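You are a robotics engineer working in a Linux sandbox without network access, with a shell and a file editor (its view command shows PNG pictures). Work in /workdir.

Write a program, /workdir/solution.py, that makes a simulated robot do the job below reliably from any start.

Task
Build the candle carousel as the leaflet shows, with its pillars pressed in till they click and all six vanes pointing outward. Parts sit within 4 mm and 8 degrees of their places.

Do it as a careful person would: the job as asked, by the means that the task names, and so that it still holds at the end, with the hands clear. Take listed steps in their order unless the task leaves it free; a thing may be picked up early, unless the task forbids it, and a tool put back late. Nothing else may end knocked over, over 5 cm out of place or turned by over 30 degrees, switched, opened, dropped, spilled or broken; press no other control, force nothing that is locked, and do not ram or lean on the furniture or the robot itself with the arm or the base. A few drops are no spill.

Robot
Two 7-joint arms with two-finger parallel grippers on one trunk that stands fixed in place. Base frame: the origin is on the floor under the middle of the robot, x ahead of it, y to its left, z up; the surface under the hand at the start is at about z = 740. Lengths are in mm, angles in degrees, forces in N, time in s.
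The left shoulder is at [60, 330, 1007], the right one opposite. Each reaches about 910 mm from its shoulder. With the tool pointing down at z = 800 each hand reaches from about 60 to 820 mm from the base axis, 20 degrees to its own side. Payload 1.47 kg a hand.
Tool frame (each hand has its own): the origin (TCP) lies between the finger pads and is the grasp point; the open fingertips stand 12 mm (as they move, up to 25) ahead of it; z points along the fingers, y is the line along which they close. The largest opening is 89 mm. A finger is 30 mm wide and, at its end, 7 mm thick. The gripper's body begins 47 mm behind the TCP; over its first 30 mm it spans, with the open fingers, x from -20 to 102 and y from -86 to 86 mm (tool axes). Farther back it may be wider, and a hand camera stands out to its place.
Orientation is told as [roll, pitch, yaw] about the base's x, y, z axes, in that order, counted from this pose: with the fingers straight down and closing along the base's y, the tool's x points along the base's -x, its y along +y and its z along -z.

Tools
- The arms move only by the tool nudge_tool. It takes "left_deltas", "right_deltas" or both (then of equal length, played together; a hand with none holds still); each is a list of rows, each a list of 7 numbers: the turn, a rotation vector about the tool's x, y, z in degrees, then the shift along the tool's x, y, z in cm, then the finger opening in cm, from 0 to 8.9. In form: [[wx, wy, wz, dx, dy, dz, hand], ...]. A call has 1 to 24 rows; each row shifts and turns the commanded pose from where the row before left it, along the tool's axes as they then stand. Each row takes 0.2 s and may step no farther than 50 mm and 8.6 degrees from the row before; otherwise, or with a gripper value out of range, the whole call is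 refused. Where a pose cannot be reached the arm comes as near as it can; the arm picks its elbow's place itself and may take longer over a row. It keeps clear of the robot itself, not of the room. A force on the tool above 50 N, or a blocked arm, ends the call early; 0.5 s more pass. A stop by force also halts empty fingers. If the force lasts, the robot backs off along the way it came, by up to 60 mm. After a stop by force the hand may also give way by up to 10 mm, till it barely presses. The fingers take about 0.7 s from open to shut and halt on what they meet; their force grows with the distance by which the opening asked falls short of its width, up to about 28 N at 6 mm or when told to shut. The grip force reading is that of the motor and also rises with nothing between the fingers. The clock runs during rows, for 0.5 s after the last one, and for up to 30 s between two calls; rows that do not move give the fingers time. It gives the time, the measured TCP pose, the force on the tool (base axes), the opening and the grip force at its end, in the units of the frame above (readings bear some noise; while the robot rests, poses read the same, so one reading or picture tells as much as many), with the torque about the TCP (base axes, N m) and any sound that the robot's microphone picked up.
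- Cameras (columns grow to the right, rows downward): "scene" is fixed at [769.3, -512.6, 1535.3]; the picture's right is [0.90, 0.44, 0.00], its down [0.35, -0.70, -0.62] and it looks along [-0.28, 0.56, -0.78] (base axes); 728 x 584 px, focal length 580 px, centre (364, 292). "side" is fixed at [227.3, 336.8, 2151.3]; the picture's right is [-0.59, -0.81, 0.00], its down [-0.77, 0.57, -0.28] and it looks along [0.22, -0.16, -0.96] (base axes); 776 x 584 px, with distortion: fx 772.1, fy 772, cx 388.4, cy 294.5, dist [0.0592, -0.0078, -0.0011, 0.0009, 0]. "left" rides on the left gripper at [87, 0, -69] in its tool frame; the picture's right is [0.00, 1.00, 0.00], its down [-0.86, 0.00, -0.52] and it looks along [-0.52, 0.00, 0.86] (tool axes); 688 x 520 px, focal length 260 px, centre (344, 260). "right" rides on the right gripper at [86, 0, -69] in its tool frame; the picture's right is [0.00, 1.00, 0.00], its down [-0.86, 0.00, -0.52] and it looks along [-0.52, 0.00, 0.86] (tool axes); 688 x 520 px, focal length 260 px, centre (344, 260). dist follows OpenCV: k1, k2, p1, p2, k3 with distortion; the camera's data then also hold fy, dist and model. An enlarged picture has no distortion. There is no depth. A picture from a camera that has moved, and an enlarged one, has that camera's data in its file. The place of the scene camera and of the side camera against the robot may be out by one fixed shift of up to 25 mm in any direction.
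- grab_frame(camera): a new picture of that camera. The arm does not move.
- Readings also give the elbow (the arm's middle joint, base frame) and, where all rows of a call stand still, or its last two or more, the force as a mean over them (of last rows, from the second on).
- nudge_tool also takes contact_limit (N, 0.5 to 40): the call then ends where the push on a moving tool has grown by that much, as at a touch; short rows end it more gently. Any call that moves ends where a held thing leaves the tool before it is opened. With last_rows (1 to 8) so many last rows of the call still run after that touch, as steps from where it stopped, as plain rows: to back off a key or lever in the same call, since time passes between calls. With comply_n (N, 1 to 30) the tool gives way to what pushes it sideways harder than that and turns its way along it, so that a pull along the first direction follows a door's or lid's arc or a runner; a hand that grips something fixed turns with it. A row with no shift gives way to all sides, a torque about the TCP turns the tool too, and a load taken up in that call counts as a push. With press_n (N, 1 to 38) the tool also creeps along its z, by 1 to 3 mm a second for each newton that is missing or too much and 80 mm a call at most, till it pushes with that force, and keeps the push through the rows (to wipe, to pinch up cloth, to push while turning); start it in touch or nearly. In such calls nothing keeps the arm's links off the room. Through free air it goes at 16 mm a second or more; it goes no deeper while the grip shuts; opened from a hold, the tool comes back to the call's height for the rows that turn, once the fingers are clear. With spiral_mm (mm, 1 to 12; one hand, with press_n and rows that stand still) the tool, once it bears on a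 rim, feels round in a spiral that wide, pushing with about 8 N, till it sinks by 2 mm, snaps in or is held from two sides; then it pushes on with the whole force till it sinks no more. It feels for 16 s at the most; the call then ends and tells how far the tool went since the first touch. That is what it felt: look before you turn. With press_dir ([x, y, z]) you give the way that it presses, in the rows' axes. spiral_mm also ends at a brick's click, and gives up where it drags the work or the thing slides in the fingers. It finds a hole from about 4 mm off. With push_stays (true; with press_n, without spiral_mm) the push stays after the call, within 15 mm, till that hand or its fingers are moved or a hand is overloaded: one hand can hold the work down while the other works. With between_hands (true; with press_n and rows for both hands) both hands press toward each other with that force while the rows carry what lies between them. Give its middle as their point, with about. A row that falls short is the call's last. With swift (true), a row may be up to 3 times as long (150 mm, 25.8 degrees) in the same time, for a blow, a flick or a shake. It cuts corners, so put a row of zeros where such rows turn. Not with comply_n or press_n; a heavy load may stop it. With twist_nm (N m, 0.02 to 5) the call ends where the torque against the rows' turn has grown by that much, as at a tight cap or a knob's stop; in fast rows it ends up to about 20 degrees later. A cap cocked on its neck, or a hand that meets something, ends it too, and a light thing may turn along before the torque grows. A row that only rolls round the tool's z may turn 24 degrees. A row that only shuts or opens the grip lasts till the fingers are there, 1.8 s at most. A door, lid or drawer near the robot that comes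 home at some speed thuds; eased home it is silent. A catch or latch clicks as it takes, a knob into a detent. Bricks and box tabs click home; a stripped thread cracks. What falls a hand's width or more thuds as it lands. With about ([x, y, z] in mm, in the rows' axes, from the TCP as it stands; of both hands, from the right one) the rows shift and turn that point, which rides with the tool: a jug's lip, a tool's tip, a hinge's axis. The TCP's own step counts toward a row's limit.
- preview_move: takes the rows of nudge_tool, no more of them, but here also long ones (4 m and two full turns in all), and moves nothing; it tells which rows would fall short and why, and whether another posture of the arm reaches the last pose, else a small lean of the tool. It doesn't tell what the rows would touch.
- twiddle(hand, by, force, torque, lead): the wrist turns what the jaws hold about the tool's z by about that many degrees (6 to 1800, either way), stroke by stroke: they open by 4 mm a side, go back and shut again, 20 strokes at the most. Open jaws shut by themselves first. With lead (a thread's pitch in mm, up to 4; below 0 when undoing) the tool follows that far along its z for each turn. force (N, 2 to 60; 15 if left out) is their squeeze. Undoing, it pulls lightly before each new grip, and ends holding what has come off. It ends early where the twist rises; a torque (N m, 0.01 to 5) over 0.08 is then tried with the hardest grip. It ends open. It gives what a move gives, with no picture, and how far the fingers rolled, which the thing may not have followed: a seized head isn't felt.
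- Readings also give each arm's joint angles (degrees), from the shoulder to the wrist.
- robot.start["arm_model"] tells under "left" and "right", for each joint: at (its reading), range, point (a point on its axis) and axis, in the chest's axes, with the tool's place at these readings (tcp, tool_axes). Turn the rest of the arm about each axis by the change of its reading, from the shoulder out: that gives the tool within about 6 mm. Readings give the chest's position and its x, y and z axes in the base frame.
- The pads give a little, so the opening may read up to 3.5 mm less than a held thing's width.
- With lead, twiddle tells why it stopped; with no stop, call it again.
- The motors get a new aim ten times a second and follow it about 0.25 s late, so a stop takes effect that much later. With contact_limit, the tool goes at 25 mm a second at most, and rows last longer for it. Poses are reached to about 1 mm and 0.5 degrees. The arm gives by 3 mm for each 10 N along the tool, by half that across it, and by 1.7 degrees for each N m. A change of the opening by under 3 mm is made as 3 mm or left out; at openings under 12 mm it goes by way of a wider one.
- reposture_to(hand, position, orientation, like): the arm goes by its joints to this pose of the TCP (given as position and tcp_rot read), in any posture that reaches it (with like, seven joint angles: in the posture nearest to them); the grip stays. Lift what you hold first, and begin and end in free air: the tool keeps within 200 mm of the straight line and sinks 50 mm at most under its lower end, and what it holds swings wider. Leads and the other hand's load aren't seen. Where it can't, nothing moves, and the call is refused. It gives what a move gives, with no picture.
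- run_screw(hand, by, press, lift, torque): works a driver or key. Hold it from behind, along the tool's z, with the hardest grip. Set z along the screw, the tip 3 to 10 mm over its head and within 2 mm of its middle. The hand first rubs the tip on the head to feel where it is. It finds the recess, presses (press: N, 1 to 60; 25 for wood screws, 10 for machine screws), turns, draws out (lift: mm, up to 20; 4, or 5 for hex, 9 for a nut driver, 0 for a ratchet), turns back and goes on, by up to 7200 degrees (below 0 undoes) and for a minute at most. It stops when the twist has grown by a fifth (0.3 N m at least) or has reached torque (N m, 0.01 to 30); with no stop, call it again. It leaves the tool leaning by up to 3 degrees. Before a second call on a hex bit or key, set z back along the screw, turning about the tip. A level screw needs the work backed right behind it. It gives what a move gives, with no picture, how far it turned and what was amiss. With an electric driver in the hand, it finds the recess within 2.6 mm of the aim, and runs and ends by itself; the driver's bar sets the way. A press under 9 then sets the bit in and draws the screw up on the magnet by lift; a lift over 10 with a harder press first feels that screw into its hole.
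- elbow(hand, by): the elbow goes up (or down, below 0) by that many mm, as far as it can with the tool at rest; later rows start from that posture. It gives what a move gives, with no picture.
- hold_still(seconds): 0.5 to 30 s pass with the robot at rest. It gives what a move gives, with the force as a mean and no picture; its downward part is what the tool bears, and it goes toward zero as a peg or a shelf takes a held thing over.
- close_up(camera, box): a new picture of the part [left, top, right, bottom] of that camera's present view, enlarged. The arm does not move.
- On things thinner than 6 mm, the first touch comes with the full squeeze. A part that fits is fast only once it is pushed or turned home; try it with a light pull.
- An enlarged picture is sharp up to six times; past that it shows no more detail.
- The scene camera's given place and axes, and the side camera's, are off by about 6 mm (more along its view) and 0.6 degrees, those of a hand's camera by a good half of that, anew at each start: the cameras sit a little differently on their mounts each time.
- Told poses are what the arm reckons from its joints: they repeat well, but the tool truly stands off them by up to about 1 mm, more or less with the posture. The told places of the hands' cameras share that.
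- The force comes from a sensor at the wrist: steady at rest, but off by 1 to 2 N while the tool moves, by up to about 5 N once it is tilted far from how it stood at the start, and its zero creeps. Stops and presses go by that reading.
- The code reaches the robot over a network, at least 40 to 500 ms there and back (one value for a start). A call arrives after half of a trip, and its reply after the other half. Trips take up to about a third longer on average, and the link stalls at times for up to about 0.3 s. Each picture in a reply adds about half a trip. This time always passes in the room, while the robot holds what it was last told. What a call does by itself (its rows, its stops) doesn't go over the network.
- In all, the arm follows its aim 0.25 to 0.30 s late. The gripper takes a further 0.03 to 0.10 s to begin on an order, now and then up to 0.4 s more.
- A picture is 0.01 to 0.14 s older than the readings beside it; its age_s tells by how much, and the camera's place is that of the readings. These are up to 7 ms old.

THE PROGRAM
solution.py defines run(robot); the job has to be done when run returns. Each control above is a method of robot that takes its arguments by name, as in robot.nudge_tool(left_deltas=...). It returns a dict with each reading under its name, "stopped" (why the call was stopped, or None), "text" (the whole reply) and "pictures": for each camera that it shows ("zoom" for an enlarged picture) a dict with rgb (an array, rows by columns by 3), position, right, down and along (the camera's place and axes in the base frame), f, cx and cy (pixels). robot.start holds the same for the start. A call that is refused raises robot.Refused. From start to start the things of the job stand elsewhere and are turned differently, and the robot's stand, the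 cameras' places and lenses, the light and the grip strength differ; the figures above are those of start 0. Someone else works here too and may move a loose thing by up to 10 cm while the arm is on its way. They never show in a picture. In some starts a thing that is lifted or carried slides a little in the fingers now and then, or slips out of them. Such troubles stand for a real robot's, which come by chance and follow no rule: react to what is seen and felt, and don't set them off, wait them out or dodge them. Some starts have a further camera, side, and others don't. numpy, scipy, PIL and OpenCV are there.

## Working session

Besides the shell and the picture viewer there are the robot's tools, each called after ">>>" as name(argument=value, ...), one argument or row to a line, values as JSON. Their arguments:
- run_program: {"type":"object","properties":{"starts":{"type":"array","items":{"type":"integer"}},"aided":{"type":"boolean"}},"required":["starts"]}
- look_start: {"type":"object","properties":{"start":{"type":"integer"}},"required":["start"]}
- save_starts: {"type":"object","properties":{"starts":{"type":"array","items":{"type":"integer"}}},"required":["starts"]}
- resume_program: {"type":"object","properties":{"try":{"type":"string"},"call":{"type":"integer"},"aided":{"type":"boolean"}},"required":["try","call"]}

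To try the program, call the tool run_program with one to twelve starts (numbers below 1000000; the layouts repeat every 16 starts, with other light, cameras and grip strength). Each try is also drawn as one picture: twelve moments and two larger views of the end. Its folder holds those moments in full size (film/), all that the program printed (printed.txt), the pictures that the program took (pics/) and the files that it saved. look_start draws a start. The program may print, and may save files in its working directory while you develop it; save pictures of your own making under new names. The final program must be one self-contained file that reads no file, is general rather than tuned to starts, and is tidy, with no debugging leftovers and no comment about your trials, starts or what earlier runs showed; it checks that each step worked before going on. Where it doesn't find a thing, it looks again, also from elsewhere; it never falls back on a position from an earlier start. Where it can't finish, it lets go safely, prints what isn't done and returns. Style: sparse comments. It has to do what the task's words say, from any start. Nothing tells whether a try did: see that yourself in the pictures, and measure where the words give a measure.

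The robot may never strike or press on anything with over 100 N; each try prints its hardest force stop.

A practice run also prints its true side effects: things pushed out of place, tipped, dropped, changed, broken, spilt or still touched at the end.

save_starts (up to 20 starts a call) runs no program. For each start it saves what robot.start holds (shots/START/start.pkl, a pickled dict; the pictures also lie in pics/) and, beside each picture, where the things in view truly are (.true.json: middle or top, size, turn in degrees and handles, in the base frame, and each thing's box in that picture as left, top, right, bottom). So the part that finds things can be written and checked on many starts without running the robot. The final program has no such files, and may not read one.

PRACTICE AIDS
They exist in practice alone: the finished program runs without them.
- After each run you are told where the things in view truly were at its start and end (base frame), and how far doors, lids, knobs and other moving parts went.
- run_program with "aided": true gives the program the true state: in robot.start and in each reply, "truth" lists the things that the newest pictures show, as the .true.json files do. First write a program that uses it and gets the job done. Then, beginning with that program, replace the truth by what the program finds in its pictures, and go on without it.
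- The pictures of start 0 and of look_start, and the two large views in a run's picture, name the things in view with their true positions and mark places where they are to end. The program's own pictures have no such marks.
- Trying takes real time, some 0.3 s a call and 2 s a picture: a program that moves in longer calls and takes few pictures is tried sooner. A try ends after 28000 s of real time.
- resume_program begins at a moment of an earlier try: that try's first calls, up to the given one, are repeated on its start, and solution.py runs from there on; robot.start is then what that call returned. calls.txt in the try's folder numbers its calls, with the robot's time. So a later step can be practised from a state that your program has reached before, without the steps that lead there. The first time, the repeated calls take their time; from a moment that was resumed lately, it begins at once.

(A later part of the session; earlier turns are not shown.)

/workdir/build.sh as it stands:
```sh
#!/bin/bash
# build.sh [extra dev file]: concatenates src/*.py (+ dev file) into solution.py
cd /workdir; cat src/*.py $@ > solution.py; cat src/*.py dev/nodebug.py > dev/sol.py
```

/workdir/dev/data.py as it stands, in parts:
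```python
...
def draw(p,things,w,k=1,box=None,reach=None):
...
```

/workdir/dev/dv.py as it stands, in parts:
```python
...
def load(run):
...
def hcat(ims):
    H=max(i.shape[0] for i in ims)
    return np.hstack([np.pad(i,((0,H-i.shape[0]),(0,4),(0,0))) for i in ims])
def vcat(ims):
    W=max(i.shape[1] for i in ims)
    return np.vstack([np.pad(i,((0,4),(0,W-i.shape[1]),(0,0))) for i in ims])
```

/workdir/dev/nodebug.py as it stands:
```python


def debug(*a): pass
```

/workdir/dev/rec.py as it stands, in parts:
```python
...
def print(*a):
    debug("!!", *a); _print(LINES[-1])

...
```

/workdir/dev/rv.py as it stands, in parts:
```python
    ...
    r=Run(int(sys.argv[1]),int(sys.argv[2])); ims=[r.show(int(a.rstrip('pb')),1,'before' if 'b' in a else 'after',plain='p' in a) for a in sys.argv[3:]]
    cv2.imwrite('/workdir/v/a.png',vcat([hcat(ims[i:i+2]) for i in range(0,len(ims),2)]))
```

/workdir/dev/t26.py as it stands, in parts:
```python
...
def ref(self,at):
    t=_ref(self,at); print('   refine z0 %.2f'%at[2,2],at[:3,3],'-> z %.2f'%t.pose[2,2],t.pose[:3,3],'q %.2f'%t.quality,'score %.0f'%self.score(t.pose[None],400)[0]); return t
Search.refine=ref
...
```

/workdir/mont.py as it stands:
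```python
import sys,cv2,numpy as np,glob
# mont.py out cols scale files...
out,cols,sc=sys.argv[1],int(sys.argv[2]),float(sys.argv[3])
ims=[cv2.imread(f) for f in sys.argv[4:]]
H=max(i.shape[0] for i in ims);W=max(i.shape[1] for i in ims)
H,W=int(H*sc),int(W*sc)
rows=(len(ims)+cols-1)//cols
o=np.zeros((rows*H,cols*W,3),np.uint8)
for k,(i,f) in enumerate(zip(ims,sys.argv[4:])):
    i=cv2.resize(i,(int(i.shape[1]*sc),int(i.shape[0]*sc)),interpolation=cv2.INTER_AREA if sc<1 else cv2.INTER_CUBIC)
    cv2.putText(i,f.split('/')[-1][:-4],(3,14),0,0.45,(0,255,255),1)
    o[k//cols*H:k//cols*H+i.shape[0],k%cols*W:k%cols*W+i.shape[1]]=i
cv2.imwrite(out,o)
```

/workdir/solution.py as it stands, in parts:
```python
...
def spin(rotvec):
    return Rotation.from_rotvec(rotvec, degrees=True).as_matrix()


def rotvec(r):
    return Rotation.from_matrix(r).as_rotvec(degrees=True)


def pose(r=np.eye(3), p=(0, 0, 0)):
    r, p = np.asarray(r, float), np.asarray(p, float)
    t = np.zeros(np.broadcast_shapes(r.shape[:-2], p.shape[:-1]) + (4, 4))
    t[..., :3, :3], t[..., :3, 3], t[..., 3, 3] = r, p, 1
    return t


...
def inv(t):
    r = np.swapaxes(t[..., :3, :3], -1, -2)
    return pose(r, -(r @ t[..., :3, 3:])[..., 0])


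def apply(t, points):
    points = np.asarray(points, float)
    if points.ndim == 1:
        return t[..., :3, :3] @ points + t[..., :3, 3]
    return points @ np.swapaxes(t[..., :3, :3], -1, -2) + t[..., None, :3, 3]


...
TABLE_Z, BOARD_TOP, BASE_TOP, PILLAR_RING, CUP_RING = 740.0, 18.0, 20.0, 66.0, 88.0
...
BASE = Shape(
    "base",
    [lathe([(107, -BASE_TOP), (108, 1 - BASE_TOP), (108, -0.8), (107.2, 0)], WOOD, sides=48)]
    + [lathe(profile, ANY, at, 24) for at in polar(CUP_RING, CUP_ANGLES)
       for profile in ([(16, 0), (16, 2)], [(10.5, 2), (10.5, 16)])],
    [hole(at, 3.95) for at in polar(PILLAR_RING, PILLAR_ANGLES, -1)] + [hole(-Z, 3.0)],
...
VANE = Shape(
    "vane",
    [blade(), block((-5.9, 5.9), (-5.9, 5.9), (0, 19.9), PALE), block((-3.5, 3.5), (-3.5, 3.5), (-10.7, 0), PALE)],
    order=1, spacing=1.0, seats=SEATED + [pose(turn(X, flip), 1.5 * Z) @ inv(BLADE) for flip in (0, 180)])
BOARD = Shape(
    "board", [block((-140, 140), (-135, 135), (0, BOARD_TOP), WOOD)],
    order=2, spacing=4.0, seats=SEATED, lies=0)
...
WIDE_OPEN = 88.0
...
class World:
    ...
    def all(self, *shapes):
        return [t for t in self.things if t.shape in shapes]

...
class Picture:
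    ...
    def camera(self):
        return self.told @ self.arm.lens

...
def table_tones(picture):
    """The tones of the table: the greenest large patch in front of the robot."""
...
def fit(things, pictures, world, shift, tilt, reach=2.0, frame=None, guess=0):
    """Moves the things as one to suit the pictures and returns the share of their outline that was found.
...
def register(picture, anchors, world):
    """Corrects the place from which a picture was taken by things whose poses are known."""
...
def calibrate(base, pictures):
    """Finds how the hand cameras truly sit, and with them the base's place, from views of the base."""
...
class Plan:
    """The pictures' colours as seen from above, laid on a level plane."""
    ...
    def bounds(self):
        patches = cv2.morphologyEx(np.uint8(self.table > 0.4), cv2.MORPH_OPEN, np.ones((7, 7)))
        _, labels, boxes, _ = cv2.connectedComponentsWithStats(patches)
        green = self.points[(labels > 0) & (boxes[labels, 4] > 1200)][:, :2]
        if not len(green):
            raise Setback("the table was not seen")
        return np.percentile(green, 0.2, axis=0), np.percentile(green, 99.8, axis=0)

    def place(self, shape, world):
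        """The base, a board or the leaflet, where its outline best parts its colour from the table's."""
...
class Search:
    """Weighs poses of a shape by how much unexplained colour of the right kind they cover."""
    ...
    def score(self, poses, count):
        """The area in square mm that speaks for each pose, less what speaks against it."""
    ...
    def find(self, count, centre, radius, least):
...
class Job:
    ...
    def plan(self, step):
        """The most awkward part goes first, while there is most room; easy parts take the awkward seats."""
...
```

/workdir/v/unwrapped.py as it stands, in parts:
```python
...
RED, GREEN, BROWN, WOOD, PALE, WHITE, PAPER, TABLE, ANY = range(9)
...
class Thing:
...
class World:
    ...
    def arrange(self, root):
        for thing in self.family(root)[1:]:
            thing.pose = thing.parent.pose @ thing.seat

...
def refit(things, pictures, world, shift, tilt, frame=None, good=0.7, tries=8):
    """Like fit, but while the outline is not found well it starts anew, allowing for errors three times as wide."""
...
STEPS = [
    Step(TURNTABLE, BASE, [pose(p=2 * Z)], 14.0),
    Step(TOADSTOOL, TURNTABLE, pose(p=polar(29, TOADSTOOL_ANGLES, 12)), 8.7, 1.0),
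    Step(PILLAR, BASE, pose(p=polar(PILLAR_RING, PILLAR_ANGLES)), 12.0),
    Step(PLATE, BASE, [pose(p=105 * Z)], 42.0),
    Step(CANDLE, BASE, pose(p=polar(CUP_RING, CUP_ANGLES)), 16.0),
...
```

```bash
cd /workdir; cat src/60_picture.py src/40_world.py; cat dev/t20.py; sed -n 1,60p dev/data.py; ls runs/024_start52/pics | grep png | head -24 | tr '\n' ' '
```

```text
# ---------------------------------------------------------------- pictures

class Picture:
    def __init__(self, shot, arm):
        self.arm, self.tool = arm, arm.tool
        self.rgb, self.f, self.centre = np.asarray(shot["rgb"]), shot["f"], np.array([shot["cx"], shot["cy"]]) - 0.5
        self.told = pose(spin(rotvec(np.array([shot["right"], shot["down"], shot["along"]]).T)), shot["position"])
        self.size = np.array(self.rgb.shape[1::-1])
        self.gripper = [Piece(apply(hand.tool, grid(*box) * (1, side, 1))) for hand in (arm, arm.other) if apart(hand.tool, arm.tool)[0] < 250
                        for box in gripper_boxes(hand.width + 0.5)[:9] for side in (1, -1)]

    @property
    def fingers(self):
        return self.cover(piece.vertices for piece in self.gripper)

    @property
    def camera(self):
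        return self.told @ self.arm.lens

    def project(self, points, camera=None):
        camera = self.camera if camera is None else camera
        local = (points - camera[:3, 3]) @ camera[:3, :3]
        return local[..., :2] * (self.f / np.maximum(local[..., 2:], 1.0)) + self.centre

    def ground(self, height):
        """For each pixel, where its ray meets the level plane."""
        rays = np.insert((grid(*map(np.arange, self.size)) - self.centre) / self.f, 2, 1, axis=1) @ self.camera[:3, :3].T
        points = self.camera[:2, 3] + rays[:, :2] * (height - self.camera[2, 3]) / np.minimum(rays[:, 2:], -1e-6)
        return np.swapaxes(points.reshape(*self.size, 2), 0, 1)

    @lru_cache(20)
    def blurred(self, level):
        return cv2.GaussianBlur(self.rgb.astype(np.float32), (0, 0), 0.8 * 2 ** level)

    def tones(self, level=0):
        """The logarithms of red over green, of blue over green and of green."""
        r, g, b = np.moveaxis(np.log(self.blurred(level) + 4), 2, 0)
        return np.stack([r - g, b - g, g], 2)

    @lru_cache(10)
    def colour_maps(self):
        """How much each pixel looks like each of the colours, judged against the table's."""
        r, b, light = np.moveaxis(self.tones() - np.float32(self.arm.tint), 2, 0)
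        hue, lit = np.degrees(np.arctan2(-b, r)), ramp(light, -1.3, -1.0)
        rgb = self.blurred(0)
        glaring = ramp(rgb[..., 0], 248, 253) * ramp(rgb[..., 1] - rgb[..., 2], 15, 30)
        wood = np.maximum(ramp(r, 0.07, 0.13) * ramp(r, 0.6, 0.5) * ramp(hue, 6, 12) * lit, glaring)
        red = ramp(r, 0.42, 0.6) * ramp(hue, 14, 8)
        green = ramp(-r - b, 0.08, 0.17) * ramp(r, 0, -0.05)
        brown = ramp(r, 0.22, 0.28) * ramp(r, 0.58, 0.48) * ramp(hue, 20, 14) * ramp(light, 0.02, -0.13)
        white = ramp(r + 0.05 * glaring, 0.06, 0.11) * ramp(r, 0.5, 0.36) * ramp(hue, 20, 12) * lit
        paper = ramp(r + b, 0.05, 0.1) * (1 - wood) * ramp(light, -0.15, 0.05)
        table = ramp(np.hypot(r, b), 0.085, 0.05) * lit * (1 - glaring)
        return np.float16([red, green, brown, wood, wood, white, paper, table, np.ones_like(r)])

    def likeness(self, colours, uv):
        uv = np.rint(uv).clip(0, self.size - 1).astype(int)
        return np.float32(self.colour_maps()[colours, uv[..., 1], uv[..., 0]])

    def cover(self, bodies):
        """The pixels that convex bodies, given by their corners, would cover."""
        mask = np.zeros(self.rgb.shape[:2], np.uint8)
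        for points in bodies:
            ahead = (points - self.camera[:3, 3]) @ self.camera[:3, 2] > 5
            if ahead.sum() > 2:
                paint(mask, self.project(points[ahead]), 1)
        return mask

    def sees(self, points, things):
        """Which points lie in the picture with neither the gripper nor one of the things before them."""
        eye, uv = self.camera[:3, 3], self.project(points)
        seen = np.all((uv > 3) & (uv < self.size - 4), 1) & ((points - eye) @ self.camera[:3, 2] > 20)
        points = points + 0.4 * unit(eye - points)
        for piece in self.gripper:
            seen[seen] = ~piece.hides(eye, points[seen])
        for thing in things:
            near = seen & (norm(np.cross(unit(points - eye), thing.middle - eye), axis=1) < thing.shape.radius)
            if near.any():
                back = inv(thing.pose)
                local_eye, local = apply(back, eye), apply(back, points[near])
                seen[near] = ~np.any([piece.hides(local_eye, local) for piece in thing.shape.pieces], 0)
        return seen


def ramp(value, zero, one):
    return np.clip((value - zero) / (one - zero), 0, 1)


def sample(image, uv):
    return cv2.remap(image, np.float32(uv[..., 0]), np.float32(uv[..., 1]), cv2.INTER_LINEAR, borderMode=cv2.BORDER_REPLICATE)


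def table_tones(picture):
    """The tones of the table: the greenest large patch in front of the robot."""
    points = grid(np.arange(430, 850, 6), np.arange(-450, 450, 6), [TABLE_Z])
    tones = sample(picture.tones(1), picture.project(points[picture.sees(points, [])])[None])[0]
    tones = tones[tones[:, 2] > np.median(tones[:, 2]) - 0.6]
    found = np.median(tones[tones[:, 0] <= np.percentile(tones[:, 0], 25)], 0)
    for _ in range(3):
        found = np.median(tones[norm(tones[:, :2] - found[:2], axis=1) < 0.045], 0)
    return found


class Camera:
    """Takes pictures with one hand's camera and finds places to look from."""
    AIM = np.array([-0.34, 0, 0.94])
    ATTITUDES = tool_pose([[0, 0, 0, *polar(lean, a)[:2], yaw] for lean in (0, 15, 30, 45)
                           for a in range(0, 360, 45 if lean else 360) for yaw in range(0, 360, 20)])[:, :3, :3]

    def __init__(self, arm):
        self.arm, self.wide = arm, None

    def whole(self):
        self.arm.settle()
        self.wide = Picture(self.arm.robot.grab_frame(camera=self.arm.side)["pictures"][self.arm.side], self.arm)
        self.mount = inv(self.arm.tool) @ self.wide.told
        if self.arm.tint is None:
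            self.arm.tint = table_tones(self.wide)
        return self.wide

    def snap(self, points, border=10.0):
        """An enlarged picture that takes in the points and a border round them."""
        arm, size = self.arm, self.wide.size
        arm.settle()
        around = (np.reshape(points, (-1, 1, 3)) + border * np.r_[np.eye(3), -np.eye(3)]).reshape(-1, 3)
        seen = self.wide.project(around, arm.tool @ self.mount @ arm.lens).clip(0, size)
        half = size / 2 * np.clip((np.ptp(seen, axis=0) / size).max(), 1 / 6, 1)
        centre = np.clip((seen.min(0) + seen.max(0)) / 2, half, size - half)
        box = np.r_[centre - half, centre + half].round().astype(int).tolist()
        return Picture(arm.robot.close_up(camera=arm.side, box=box)["pictures"]["zoom"], arm)

    def viewpoints(self, point, distance, before, varied, slants):
        """The best few free tool poses with the point in view, from another side than in the pictures before."""
        arm, r = self.arm, self.ATTITUDES
        sight = r @ self.AIM
        tools, slant = pose(r, point - distance * sight - r @ self.mount[:3, 3]), between(sight, -Z)
        cost = arm.kin.best(tools)[0] + ((slant - slant.clip(*slants)) / 10) ** 2 + apart(tools, arm.tool)[1] / 60
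        for picture in before:
            cost += 8 * np.exp(-(between(sight, point - picture.told[:3, 3]) / 24) ** 2)
            if varied:
                cost += 6 * np.exp(-(apart(tools, picture.tool)[1] / 65) ** 2) + 5 * np.exp(-(between(r[:, :, 2], picture.tool[:3, 2]) / 28) ** 2)
        shares = np.linspace(0.1, 0.85, 16)
        line = point - sight[:, None] * (distance * (1 - shares))[:, None]
        gap = np.minimum(arm.world.distance(line, arm.world.standing()), box_distance(gripper_boxes(arm.other.width), apply(inv(arm.other.tool), line)))
        cost += 6 * ramp((gap / shares).min(1), 20, 0)
        order = np.argsort(cost)[:min(120, np.isfinite(cost).sum())]
        return tools[order][arm.margins(tools[order], WIDE_OPEN * (not arm.held)) > 20][:3] if len(order) else ()

    def go_to_view(self, point, distance, before=(), varied=False, slants=(0, 28)):
        arm = self.arm
        choices = (self.viewpoints(point, far, before, varied, slants) for far in (distance, distance + 120))
        for tool in chain.from_iterable(choices):
            try:
                arm.travel(tool)
            except Missing:
                raise
            except Setback:
                continue
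            if not arm.held and arm.opening != WIDE_OPEN:
                arm.fingers(WIDE_OPEN)
            return
        raise Setback("no place to look from")


# ---------------------------------------------------------------- what stands where

def paint(image, points, value):
    cv2.fillConvexPoly(image, cv2.convexHull(np.rint(points).clip(-20000, 20000).astype(np.int32)), value)


class Thing:
    def __init__(self, shape, at):
        self.shape, self.pose, self.origin = shape, at, at
        self.parent, self.seat, self.hand, self.quality, self.clicked = None, None, None, 0.0, False

    @property
    def middle(self):
        return apply(self.pose, self.shape.middle)


def hulls(things):
    return [apply(thing.pose, piece.vertices) for thing in things for piece in thing.shape.pieces]


class World:
    """The table, the wall along its left edge and the things that have been found."""
    FAR = 25.0

    def __init__(self):
        self.things, self.table = [], TABLE_Z
        self.low, self.high = np.array([200.0, -750.0]), np.array([1200.0, 600.0])

    def all(self, *shapes):
        return [t for t in self.things if t.shape in shapes]

    def standing(self, *without):
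        return [t for t in self.things if not t.hand and t not in without]

    def family(self, root):
        """A thing and all that is seated on it."""
        return [root] + [member for child in self.things if child.parent is root for member in self.family(child)]

    def arrange(self, root):
        for thing in self.family(root)[1:]:
            thing.pose = thing.parent.pose @ thing.seat

    def relief(self):
        """A function that gives the height of the table, board, base or plate under points."""
        corner, heights = np.array([0, -1000]), np.full((2000, 1400), self.table, np.float32)
        for slab in self.all(BOARD, BASE) + [plate for plate in self.all(PLATE) if not plate.hand]:
            points = apply(slab.pose, slab.shape.pieces[0].vertices)
            paint(heights, points[:, :2] - corner, float(points[:, 2].max()))

        def under(points):
            cells = np.rint(points[..., :2] - corner).clip(0, (1399, 1999)).astype(int)
            return heights[cells[..., 1], cells[..., 0]]

        return under

    def from_wall(self, points):
        return self.high[1] + 10 - points[..., 1]

    def distance(self, points, things, far=FAR):
        flat = points.reshape(-1, 3)
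        best = np.minimum(np.minimum(flat[:, 2] - self.table, self.from_wall(flat)), far)
        for thing in things:
            near = np.flatnonzero(np.sum((flat - thing.middle) ** 2, 1) < (thing.shape.radius + far) ** 2)
            if len(near):
                best[near] = thing.shape.distance(apply(inv(thing.pose), flat[near]), best[near])
        return best.reshape(points.shape[:-1])

    def gaps(self, tools, opening, things, far=FAR):
        """The least gap between the gripper and anything else, for each tool pose."""
        boxes, back = gripper_boxes(opening), inv(tools)
        gap = self.distance(apply(tools, gripper_points(opening)), things, far).min(1)
        for thing in things:
            shape, local = thing.shape, back @ thing.pose
            near = np.flatnonzero(box_distance(boxes, apply(local, shape.middle)) - shape.radius < gap)
            if len(near):
                rough = box_distance(boxes, apply(local[near], shape.sparse))
                gap[near] = np.minimum(gap[near], rough.min(1))
                i, j = np.nonzero((rough < np.minimum(gap[near], 8)[:, None] + 8)[:, shape.cell])
                points = np.einsum("nij,nj->ni", local[near[i], :3, :3], shape.cloud[j]) + local[near[i], :3, 3]
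                np.minimum.at(gap, near[i], box_distance(boxes, points))
        return gap
"""search on synthetic parts painted into recorded survey pictures (empty right-hand area): t20.py SHAPES N"""
from rv import *
from data import NAME
from multiprocessing import Pool
SHP={v:k for k,v in NAME.items()}
COL={RED:(.88,.06,-.65),GREEN:(-.14,-.10,-.45),BROWN:(.30,-.03,-.37),WOOD:(.22,-.14,.3),PALE:(.2,-.10,.42),WHITE:(.14,.01,.35),ANY:(0,0,.1)}
def render(p,t,w):
    K=3; big=cv2.resize(p.rgb,None,fx=K,fy=K,interpolation=cv2.INTER_NEAREST); eye=p.camera[:3,3]; faces=[]
    for k,pc in enumerate(t.shape.pieces):
        v=apply(t.pose,pc.vertices); n=pc.hull.equations[:,:3]@t.pose[:3,:3].T
        d=norm(v.mean(0)-eye)
        r,b,g=np.array(COL[pc.colour])+p.arm.tint*(1,1,0)+(0,0,5.0+0.25*(t.middle[0]%1)); base=np.exp([g+r,g,g+b])
        if k==0: d=1e4 if t.shape in (HUB,PLATE,TURNTABLE) and (eye-t.middle)@t.pose[:3,2]>0 else 0 if t.shape in (HUB,PLATE,TURNTABLE) else d
        if t.shape is TURNTABLE and k==3: d=2e4 if (eye-t.middle)@t.pose[:3,2]>0 else -1
        for f,nn in zip(pc.hull.simplices,n):
            if nn@(eye-v[f[0]])>0: faces.append((d,v[f],base*(0.62+0.38*max(nn@unit([.3,.2,1]),0))-4))
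        if k==0 and len(t.shape.holes) and t.shape is not PLATE or k==0 and t.shape is PLATE:
            up=(eye-t.middle)@t.pose[:3,2]>0
            for h in t.shape.holes[:4 if t.shape is PLATE else 6] if up or t.shape is not TURNTABLE else ():
                faces.append((d-1e-3,apply(t.pose,(h if up else h*(1,1,0))+polar(4,np.arange(0,360,30.))),np.array([25,22,20.])))
    for d,v,c in sorted(faces,key=lambda f:-f[0]): paint(big,(p.project(v)+.5)*K-.5,np.clip(c,0,255).tolist())
    new=cv2.resize(big,p.rgb.shape[1::-1],interpolation=cv2.INTER_AREA); m=cv2.dilate(np.uint8((new!=p.rgb).any(2)),np.ones((3,3)))>0
    new=cv2.GaussianBlur(new,(0,0),.6); p.rgb=np.where(m[...,None],np.clip(new+np.random.default_rng(0).normal(size=new.shape)*2,0,255),p.rgb).astype('u1')
def one(a):
    name,i=a; cv2.setNumThreads(1); rng=np.random.default_rng(i); shape=SHP[name]
    r=Run(18,26); ids=[(77,78),(79,80),(81,82),(83,84),(95,96),(97,98)][i%6]; w=r.world(ids[0],'before'); pics=[r.pic(k) for k in ids]
    for p in pics: register(p,w.all(BASE,BOARD),w)
    hub=Thing(HUB,pose(swing(Z,unit([-.04,-.38,.93])),(467,189,755.5))); w.things.append(hub); rel=w.relief()
    for _ in range(5000):
        rests=[x for x in shape.lying if abs(x[2,2])<0.99 or shape in (HUB,PLATE,TOADSTOOL) and x[2,2]>0]
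        at=pose(turn(polar(1,rng.uniform(0,360)),rng.uniform(0,35) if i%3 else 0)@turn(Z,rng.uniform(0,360)))@rests[rng.integers(len(rests))]
        at=shifted(at,np.r_[rng.uniform(380,600),rng.uniform(110,300),0]-apply(at,shape.middle)); pts=apply(at,shape.cloud)
        at=shifted(at,(rel(pts)-pts[:,2]).max()*Z); pts=apply(at,shape.sparse)
        if w.distance(pts,[t for t in w.things if t.shape is not BOARD],30.).min()>5 and all(p.sees(pts,[t for t in w.things if t.shape is not BOARD]).mean()>.85 for p in pics): break
    else: return name,None,''
    t=Thing(shape,at)
    for p in pics: render(p,t,w)
    Picture.blurred.cache_clear(); Picture.colour_maps.cache_clear()
    t0=time.time(); f=Search(shape,pics,w).find(1,t.middle[:2]+rng.normal(size=2)*40,260,0.6)
    e=(norm(f[0].middle-t.middle),between(f[0].pose[:3,2],at[:3,2]),between(f[0].pose[:3,0],at[:3,0])*(shape is VANE),f[0].quality) if f else None
    ok=bool(e and e[0]<3 and e[1]<6 and e[2]<6)
    if not ok:
        im=hcat([draw(p,f,w,230,apply(at,shape.sparse)) for p in pics]); cv2.imwrite('/workdir/v/s_%s%d.png'%(name,i),im)
    return name,ok,'%s %d tilt %.0f %s %.0fs'%(name,i,between(at[:3,2],Z),e and np.round(e,2),time.time()-t0)
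if __name__=='__main__':
    os.system('rm -f /workdir/v/s_*'); S={}
    with Pool(2) as P:
        for n,ok,l in P.imap(one,[(n,i) for n in sys.argv[1].split(',') for i in range(int(sys.argv[2]))]):
            if ok is not None: S.setdefault(n,[]).append(ok)
            if ok is False: print(l,flush=True)
    print({n:'%d/%d'%(sum(v),len(v)) for n,v in S.items()})
import pickle,glob,sys,time
sys.path.insert(0,'/workdir/dev')
from sol import *
import sol
from dv import hcat,vcat
np.set_printoptions(suppress=True,precision=2,linewidth=170)
def rundir(s): return sorted(glob.glob(f'/workdir/runs/009_start{s}')+glob.glob(f'/workdir/runs/01[12]_start{s}'))[-1]
def load(d):
    if isinstance(d,int): d=rundir(d)
    R=pickle.load(open(d+'/rec.pkl','rb'))
    class Rb: Refused=KeyError; start=R['start']
    w=World(); arms={s:Arm(Rb,s,w) for s in('left','right')}
    arms['left'].other,arms['right'].other=arms['right'],arms['left']
    files=sorted((f for f in glob.glob(d+'/pics/*.png') if not f.split('/')[-1].startswith('000')),key=lambda f:int(f.split('/')[-1].split('_')[0]))
    pics=[]
    for e,f in zip(R['shots'],files):
        a=arms[e['side']]; a.tool,a.width=e['tool'],e['width']
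        p=Picture(dict(e['shot'],rgb=cv2.imread(f)[...,::-1].copy()),a); p.tag=e['tag']; p.file=f; p.entry=e; pics.append(p)
    return R,w,arms,pics
def draw(p,things,w,k=1,box=None,reach=None):
    im=p.rgb[...,::-1].copy(); o=np.zeros(2)
    if box is not None:
        uv=p.project(box); lo=np.maximum(uv.min(0)-12,0).astype(int); hi=(uv.max(0)+12).astype(int); im=im[lo[1]:max(hi[1],lo[1]+2),lo[0]:max(hi[0],lo[0]+2)]; o=lo
        if im.size==0: return np.zeros((5,5,3),'u1')
        if k>20: k=k/max(im.shape[:2])
    im=cv2.resize(im,None,fx=k,fy=k,interpolation=cv2.INTER_CUBIC)
    for t in things:
        rows,rim=outline(t,p,[x for x in w.things if x is not t],400)
        for uv,r in zip((p.project(apply(t.pose,t.shape.edges[rows,0]))-o+.5)*k-.5,rim):
            cv2.circle(im,tuple((uv*16).astype(int).tolist()),10,(255,255,0) if r else (255,0,255),-1,cv2.LINE_AA,4)
    return im
def T(R,name): return [t for t in R['start']['truth'] if name in t['name']]
def setup(s):
    R,w,arms,pics=load(s); x=pickle.load(open('/workdir/dev/cal.pkl','rb'))[s]
    for p in pics:
        if p.tag=='wide': p.arm.tint=table_tones(p)
    for a,o in zip(arms.values(),(x[4:10],x[10:16])): a.lens=pose(spin(o[3:]),o[:3])
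    w.things.append(Thing(BASE,upright(x[:3],x[3]))); w.low,w.high=Plan(pics,740).bounds()
    return R,w,arms,pics
def rect(p,frame,xr,yr,res=0.5):
    g=grid(np.arange(xr[0],xr[1],res),np.arange(yr[0],yr[1],res),[0]); n=len(np.arange(xr[0],xr[1],res))
    return sample(p.rgb[...,::-1].copy(),p.project(apply(frame,g)).reshape(n,-1,2))
def full(s):
    R,w,arms,pics=setup(s)
    for sh,p in zip((BOARD,BOARD,LEAFLET),pickle.load(open('/workdir/dev/slabs.pkl','rb'))[s]): w.things.append(Thing(sh,p))
    return R,w,arms,pics
NAME={PLATE:'plate',TURNTABLE:'turntable',HUB:'hub',PILLAR:'pillar',CANDLE:'candle',TOADSTOOL:'toadstool',VANE:'vane'}
def centre(t):
    v=apply(t.pose,t.shape.corners); return (v.min(0)+v.max(0))/2
000_left.png 000_right.png 000_scene.png 000_side.png 005_left.png 012_right.png 023_zoom.png 028_zoom.png 033_zoom.png 039_zoom.png 044_zoom.png 050_zoom.png 055_zoom.png 060_zoom.png 069_zoom.png 074_zoom.png 079_zoom.png 086_zoom.png 092_zoom.png 097_zoom.png 101_zoom.png 106_zoom.png 114_zoom.png 122_zoom.png 
```

```bash
cd /workdir; ./build.sh dev/rec.py >/dev/null; cp keep/final_024.py solution.py; cat > dev/norec.py <<'E'
"""Pictures of a run without recorder: b=Bare('024_start52'); b.pic(756,'right')"""
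from rv import *
import json
class Bare:
    def __init__(s,name):
        s.d='/workdir/runs/'+name; st=pickle.load(open('/workdir/shots/%d/start.pkl'%(int(name.split('start')[1])%16),'rb'))
        class Rb: Refused=KeyError; start=st
        s.job=Job(Rb); s.w=s.job.world; s.arms={a.side:a for a in s.job.arms}
        s.files={int(f.split('/')[-1].split('_')[0]):f for f in glob.glob(s.d+'/pics/*.png') if not f.split('/')[-1].startswith('000')}
        s.mount={}
        for k,a in s.arms.items():
            c=st['pictures'][k]; s.mount[k]=inv(a.tool)@pose(np.array([c['right'],c['down'],c['along']]).T,c['position'])
    def pic(s,i,side,width=WIDE_OPEN):
        f=s.files[i]; c=json.load(open(f[:-3]+'json')); a=s.arms[side]
        a.tool=pose(spin(rotvec(np.array([c['right'],c['down'],c['along']]).T)),c['position'])@inv(s.mount[side]); a.width=width; a.other.tool=a.other.home
        return Picture(dict(c,rgb=cv2.imread(f)[...,::-1].copy()),a)
    def survey(s):
        ids=sorted(s.files); w=s.w; wide=[s.pic(ids[0],'left'),s.pic(ids[1],'right')]
        for p in wide: p.arm.tint=table_tones(p)
        w.low,w.high=Plan(wide,w.table).bounds(); plan=Plan(wide,w.table+BOARD_TOP)
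        for sh in (BASE,BOARD,BOARD): w.things.append(plan.place(sh,w))
        close=[s.pic(i,'left') for i in ids[2:7]]+[s.pic(i,'right') for i in ids[10:15]]
        calibrate(w.all(BASE)[0],close)
        ev=[s.pic(i,'left') for i in ids[7:10]]+[s.pic(i,'right') for i in ids[15:18]]+wide
        for t in w.all(BOARD): fit([t],ev,w,(10,10,.1),(.01,.01,4),10)
E
cat > dev/t25.py <<'E'
from norec import *
b=Bare('024_start52'); b.survey(); w=b.w
print([ (t.shape.name,t.middle) for t in w.things])
o=Search.refine
def ref(self,at):
    t=o(self,at); print('  refine',t.middle,t.pose[:3,2],t.pose[:3,0],'q %.2f'%t.quality,'score %.0f'%self.score(t.pose[None],400)[0]); return t
Search.refine=ref
ims=[]
for ids in ((756,761),(766,770,774)):
    ps=[b.pic(i,'right') for i in ids]
    for p in ps: register(p,w.all(BASE,BOARD),w)
    print(ps[0].camera[:3,3])
    f=Search(VANE,ps,w).find(1,np.array([420,-300]),260,0.6); print(f and f[0].pose)
    if f: ims.append(hcat([draw(p,f,w,400,apply(f[0].pose,VANE.sparse)) for p in ps])); w.things.remove(f[0])
cv2.imwrite('/workdir/v/a.png',vcat(ims))
E
cd dev; export OPENBLAS_NUM_THREADS=1; time python3 t25.py
```

```text
[('base', array([639.5 , -50.31, 758.04])), ('board', array([643.47, 247.39, 749.07])), ('board', array([ 627.03, -329.63,  748.98]))]
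[ 585.86 -429.6  1083.31]
  refine [ 630.91 -398.16  770.25] [ 1.   -0.    0.01] [-0.    0.99  0.17] q 0.64 score 220
  refine [ 637.21 -398.63  770.15] [-0.96  0.26 -0.02] [0.26 0.95 0.17] q 0.85 score 135
  refine [ 631.45 -398.19  770.03] [ 1.   -0.02  0.06] [0.01 0.99 0.16] q 0.60 score 247
[]
[ 688.9  -234.54 1155.16]
  refine [ 677.9  -131.3   770.04] [ 0.27 -0.87  0.41] [-0.96 -0.3  -0.  ] q 0.36 score 1095
  refine [ 672.24 -140.3   765.91] [-0.01 -0.01  1.  ] [0.87 0.5  0.01] q 0.40 score 1097
  refine [ 688.31 -127.81  767.08] [-0.07 -0.61  0.79] [-0.93 -0.24 -0.27] q 0.33 score 1049
  refine [ 687.82 -129.07  769.97] [ 0.23 -0.88  0.41] [-0.97 -0.26 -0.01] q 0.35 score 1063
  refine [ 675.59 -131.62  772.3 ] [ 0.28 -0.96  0.02] [-0.95 -0.28  0.16] q 0.34 score 1021
  refine [ 688.69 -125.33  756.47] [ 0.15 -0.51  0.85] [-0.96 -0.29 -0.  ] q 0.34 score 1011
  refine [ 673.06 -139.59  765.82] [-0.01  0.    1.  ] [0.86 0.5  0.01] q 0.40 score 1101
  refine [ 668.45 -142.39  765.74] [-0.01  0.    1.  ] [0.87 0.49 0.01] q 0.38 score 1075
  refine [ 676.91 -133.73  756.52] [-0.22  0.45  0.86] [ 0.88  0.47 -0.02] q 0.36 score 1008
  refine [ 659.11 -141.73  766.52] [ 0.23 -0.41 -0.88] [0.88 0.47 0.01] q 0.50 score 897
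  refine [ 675.41 -136.52  767.06] [-0.05  0.59  0.81] [ 0.84  0.46 -0.28] q 0.37 score 943
  refine [ 675.3  -132.06  772.32] [ 0.28 -0.96 -0.  ] [-0.95 -0.28  0.16] q 0.34 score 1023
  refine [ 671.95 -119.98  765.86] [-0.   -0.01  1.  ] [ 0.91 -0.42 -0.  ] q 0.31 score 885
  refine [ 660.79 -139.72  756.53] [-0.14  0.45  0.88] [ 0.95  0.3  -0.  ] q 0.41 score 934
  refine [ 688.64 -125.62  756.56] [ 0.12 -0.51  0.85] [-0.96 -0.28 -0.03] q 0.34 score 1009
  refine [ 672.05 -120.21  765.81] [-0.01 -0.    1.  ] [ 0.9  -0.44  0.  ] q 0.31 score 887
  refine [ 687.45 -118.62  756.62] [ 0.01 -0.52  0.85] [-1.   -0.07 -0.03] q 0.33 score 1009
  refine [ 688.36 -127.7   767.12] [-0.1  -0.61  0.78] [-0.93 -0.22 -0.29] q 0.32 score 1050
  refine [ 687.45 -126.09  767.06] [-0.04 -0.61  0.79] [-0.93 -0.28 -0.26] q 0.30 score 1050
  refine [ 688.48 -123.84  756.64] [ 0.15 -0.5   0.85] [-0.94 -0.34 -0.03] q 0.31 score 1015
  refine [ 686.5  -129.2   770.01] [ 0.25 -0.89  0.39] [-0.96 -0.28 -0.01] q 0.35 score 1089
  refine [ 679.45 -137.71  774.58] [-0.41  0.83 -0.38] [-0.89 -0.45 -0.01] q 0.36 score 957
  refine [ 666.49 -119.2   756.57] [0.37 0.3  0.88] [ 0.68 -0.73 -0.03] q 0.39 score 939
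  refine [ 672.36 -120.23  765.85] [-0.01 -0.02  1.  ] [ 0.9  -0.43 -0.  ] q 0.30 score 881
  refine [ 666.7  -118.85  756.74] [0.32 0.35 0.88] [ 0.76 -0.65 -0.02] q 0.36 score 941
  refine [ 666.33 -119.18  756.73] [0.37 0.34 0.87] [ 0.71 -0.7  -0.03] q 0.36 score 935
  refine [ 659.4  -122.91  767.2 ] [0.55 0.26 0.8 ] [ 0.71 -0.65 -0.27] q 0.32 score 814
  refine [ 667.23 -119.32  756.72] [0.31 0.37 0.88] [ 0.79 -0.61 -0.02] q 0.34 score 949
  refine [ 672.44 -120.07  765.75] [-0.01 -0.    1.  ] [ 0.9  -0.44  0.  ] q 0.31 score 889
  refine [ 665.8  -116.18  766.68] [-0.32 -0.34 -0.88] [ 0.78 -0.62 -0.04] q 0.30 score 819
[]Traceback (most recent call last):
  File "/workdir/dev/t25.py", line 15, in <module>
    cv2.imwrite('/workdir/v/a.png',vcat(ims))
                                   ~~~~^^^^^
  File "/workdir/dev/dv.py", line 43, in vcat
    W=max(i.shape[1] for i in ims)
ValueError: max() iterable argument is empty

real	0m15.611s
user	0m14.687s
sys	0m0.327s
```

```bash
cd /workdir; cat > dev/t25.py <<'E'
from norec import *
b=Bare('024_start52'); b.survey(); w=b.w
o=Search.refine; T=[]
def ref(self,at):
    t=o(self,at); T.append(t); print('  refine',t.middle,t.pose[:3,2],t.pose[:3,0],'q %.2f'%t.quality,'score %.0f'%self.score(t.pose[None],400)[0]); return t
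Search.refine=ref
ims=[]
for ids in ((756,761),(766,770,774)):
    ps=[b.pic(i,'right') for i in ids]; T.clear()
    for p in ps: register(p,w.all(BASE,BOARD),w)
    S=Search(VANE,ps,w); f=S.find(1,np.array([630,-400]),100,0.6); print(f and f[0].pose)
    if f: w.things.remove(f[0])
    box=apply(T[0].pose,VANE.sparse)
    for t in T[:2]: ims.append(hcat([draw(p,[t],w,300,box) for p in ps]))
    ev=[]
    for p,m in zip(ps,S.evidence):
        p2=Picture.__new__(Picture); p2.__dict__=dict(p.__dict__); p2.rgb=np.uint8(np.repeat((m[PALE]*127+128)[...,None],3,2).clip(0,255)); ev.append(draw(p2,[],w,300,box))
    ims.append(hcat(ev))
cv2.imwrite('/workdir/v/a.png',hcat([vcat(ims[:3]),vcat(ims[3:])]))
E
cd dev; export OPENBLAS_NUM_THREADS=1; time python3 t25.py
```

```text
  refine [ 631.08 -398.29  770.25] [ 1.  0. -0.] [-0.    0.99  0.15] q 0.62 score 231
  refine [ 636.86 -398.67  770.44] [-0.96  0.3  -0.02] [0.29 0.94 0.2 ] q 0.74 score 164
  refine [ 630.88 -398.31  770.49] [1.   0.   0.02] [-0.    0.98  0.18] q 0.65 score 234
[[   0.29    0.07   -0.96  633.09]
 [   0.94    0.18    0.3  -430.85]
 [   0.2    -0.98   -0.02  764.1 ]
 [   0.      0.      0.      1.  ]]
  refine [ 636.78 -399.41  770.11] [-0.95  0.3  -0.03] [0.29 0.94 0.17] q 0.68 score 97
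  refine [ 631.28 -398.16  770.25] [1.   0.01 0.02] [-0.01  0.99  0.17] q 0.58 score 140
  refine [ 629.95 -397.27  769.82] [ 0.99 -0.12  0.05] [0.11 0.98 0.17] q 0.60 score 174
[[   0.11   -0.07    0.99  620.72]
 [   0.98   -0.17   -0.12 -428.41]
 [   0.17    0.98    0.05  763.95]
 [   0.      0.      0.      1.  ]]
real	0m7.517s
user	0m7.056s
sys	0m0.250s
```

View /workdir/v/a.png

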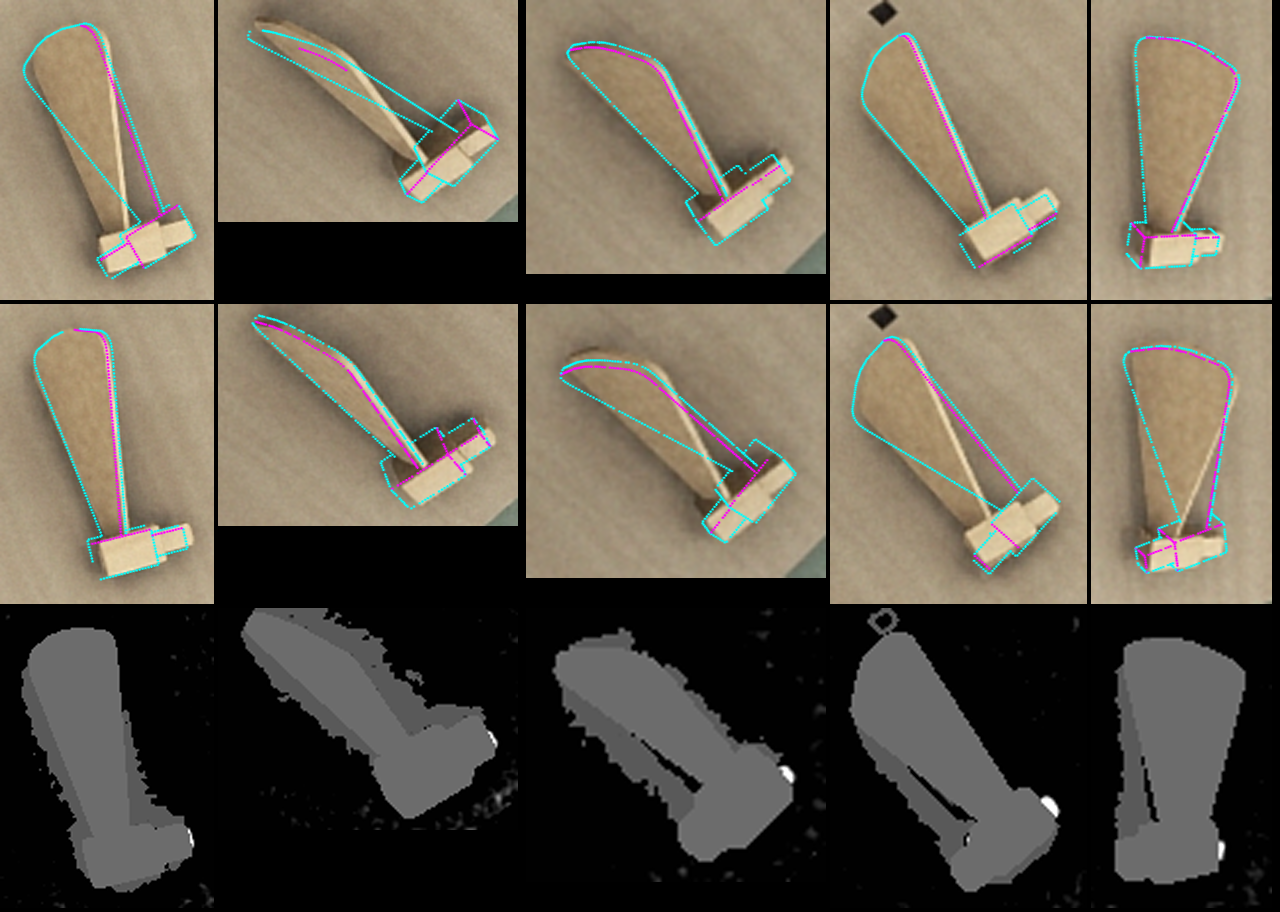

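```bash
cd /workdir; cat > dev/t26.py <<'E'
from norec import *
b=Bare('024_start52'); b.survey(); w=b.w
wrong=np.array([[0.11,-0.07,0.99,620.72],[0.98,-0.17,-0.12,-428.41],[0.17,0.98,0.05,763.95],[0,0,0,1]]); wrong[:3,:3]=Rotation.from_matrix(wrong[:3,:3]).as_matrix()
p=b.pic(780,'right',14.0); t=Thing(VANE,wrong); w.things.append(t); ims=[]
print(refit([t],[p],w,(2,2,.5),(1.2,1.2,3)),t.pose); ims.append(draw(p,[t],w,1))
t.pose=t.pose@VANE.turned_over
print(refit([t],[p],w,(2,2,.5),(1.2,1.2,3)),t.pose); ims.append(draw(p,[t],w,1))
cv2.imwrite('/workdir/v/a.png',hcat(ims)); w.things.remove(t)
# the finished carousel
base=w.all(BASE)[0]; e=b.job.eyes; e.base=base; e.height=base.pose[2,3]
for st in STEPS:
    for seat in st.seats:
        t=Thing(st.shape,None); t.parent=w.all(st.parent)[0]; t.seat=seat; w.things.append(t); w.arrange(base)
for i in (831,836,840,844,851,855,859,863,867,871): print(i,json.load(open(b.files[i][:-3]+'json'))['position'])
pickle.dump(([(t.shape.name,t.pose) for t in w.things]),open('/workdir/v/w52.pkl','wb'))
E
cd dev; export OPENBLAS_NUM_THREADS=1; time python3 t26.py; cd ..; P=runs/024_start52/pics; python3 mont.py v/b.png 3 0.75 $P/{831,836,840,844,851,855}_zoom.png
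```

```text
0.6197726011739958 [[   0.26   -0.1     0.96  610.74]
 [   0.95   -0.13   -0.27 -425.19]
 [   0.16    0.99    0.06  764.54]
 [   0.      0.      0.      1.  ]]
0.8138567570181552 [[   0.25    0.1    -0.96  632.93]
 [   0.96    0.13    0.26 -430.99]
 [   0.15   -0.99   -0.06  765.97]
 [   0.      0.      0.      1.  ]]
831 [652.9, 31.5, 1171.7]
836 [728.7, -125.9, 1144.2]
840 [770.8, -177.7, 1027.7]
844 [545.6, 99.3, 1036.4]
851 [696.2, -25.9, 1079.6]
855 [681.1, 175.4, 1046.6]
859 [682.0, 175.1, 1046.2]
863 [659.3, -26.5, 1074.7]
867 [604.0, 30.8, 1059.3]
871 [718.6, 165.2, 1056.1]
real	0m4.632s
user	0m4.354s
sys	0m0.193s
```

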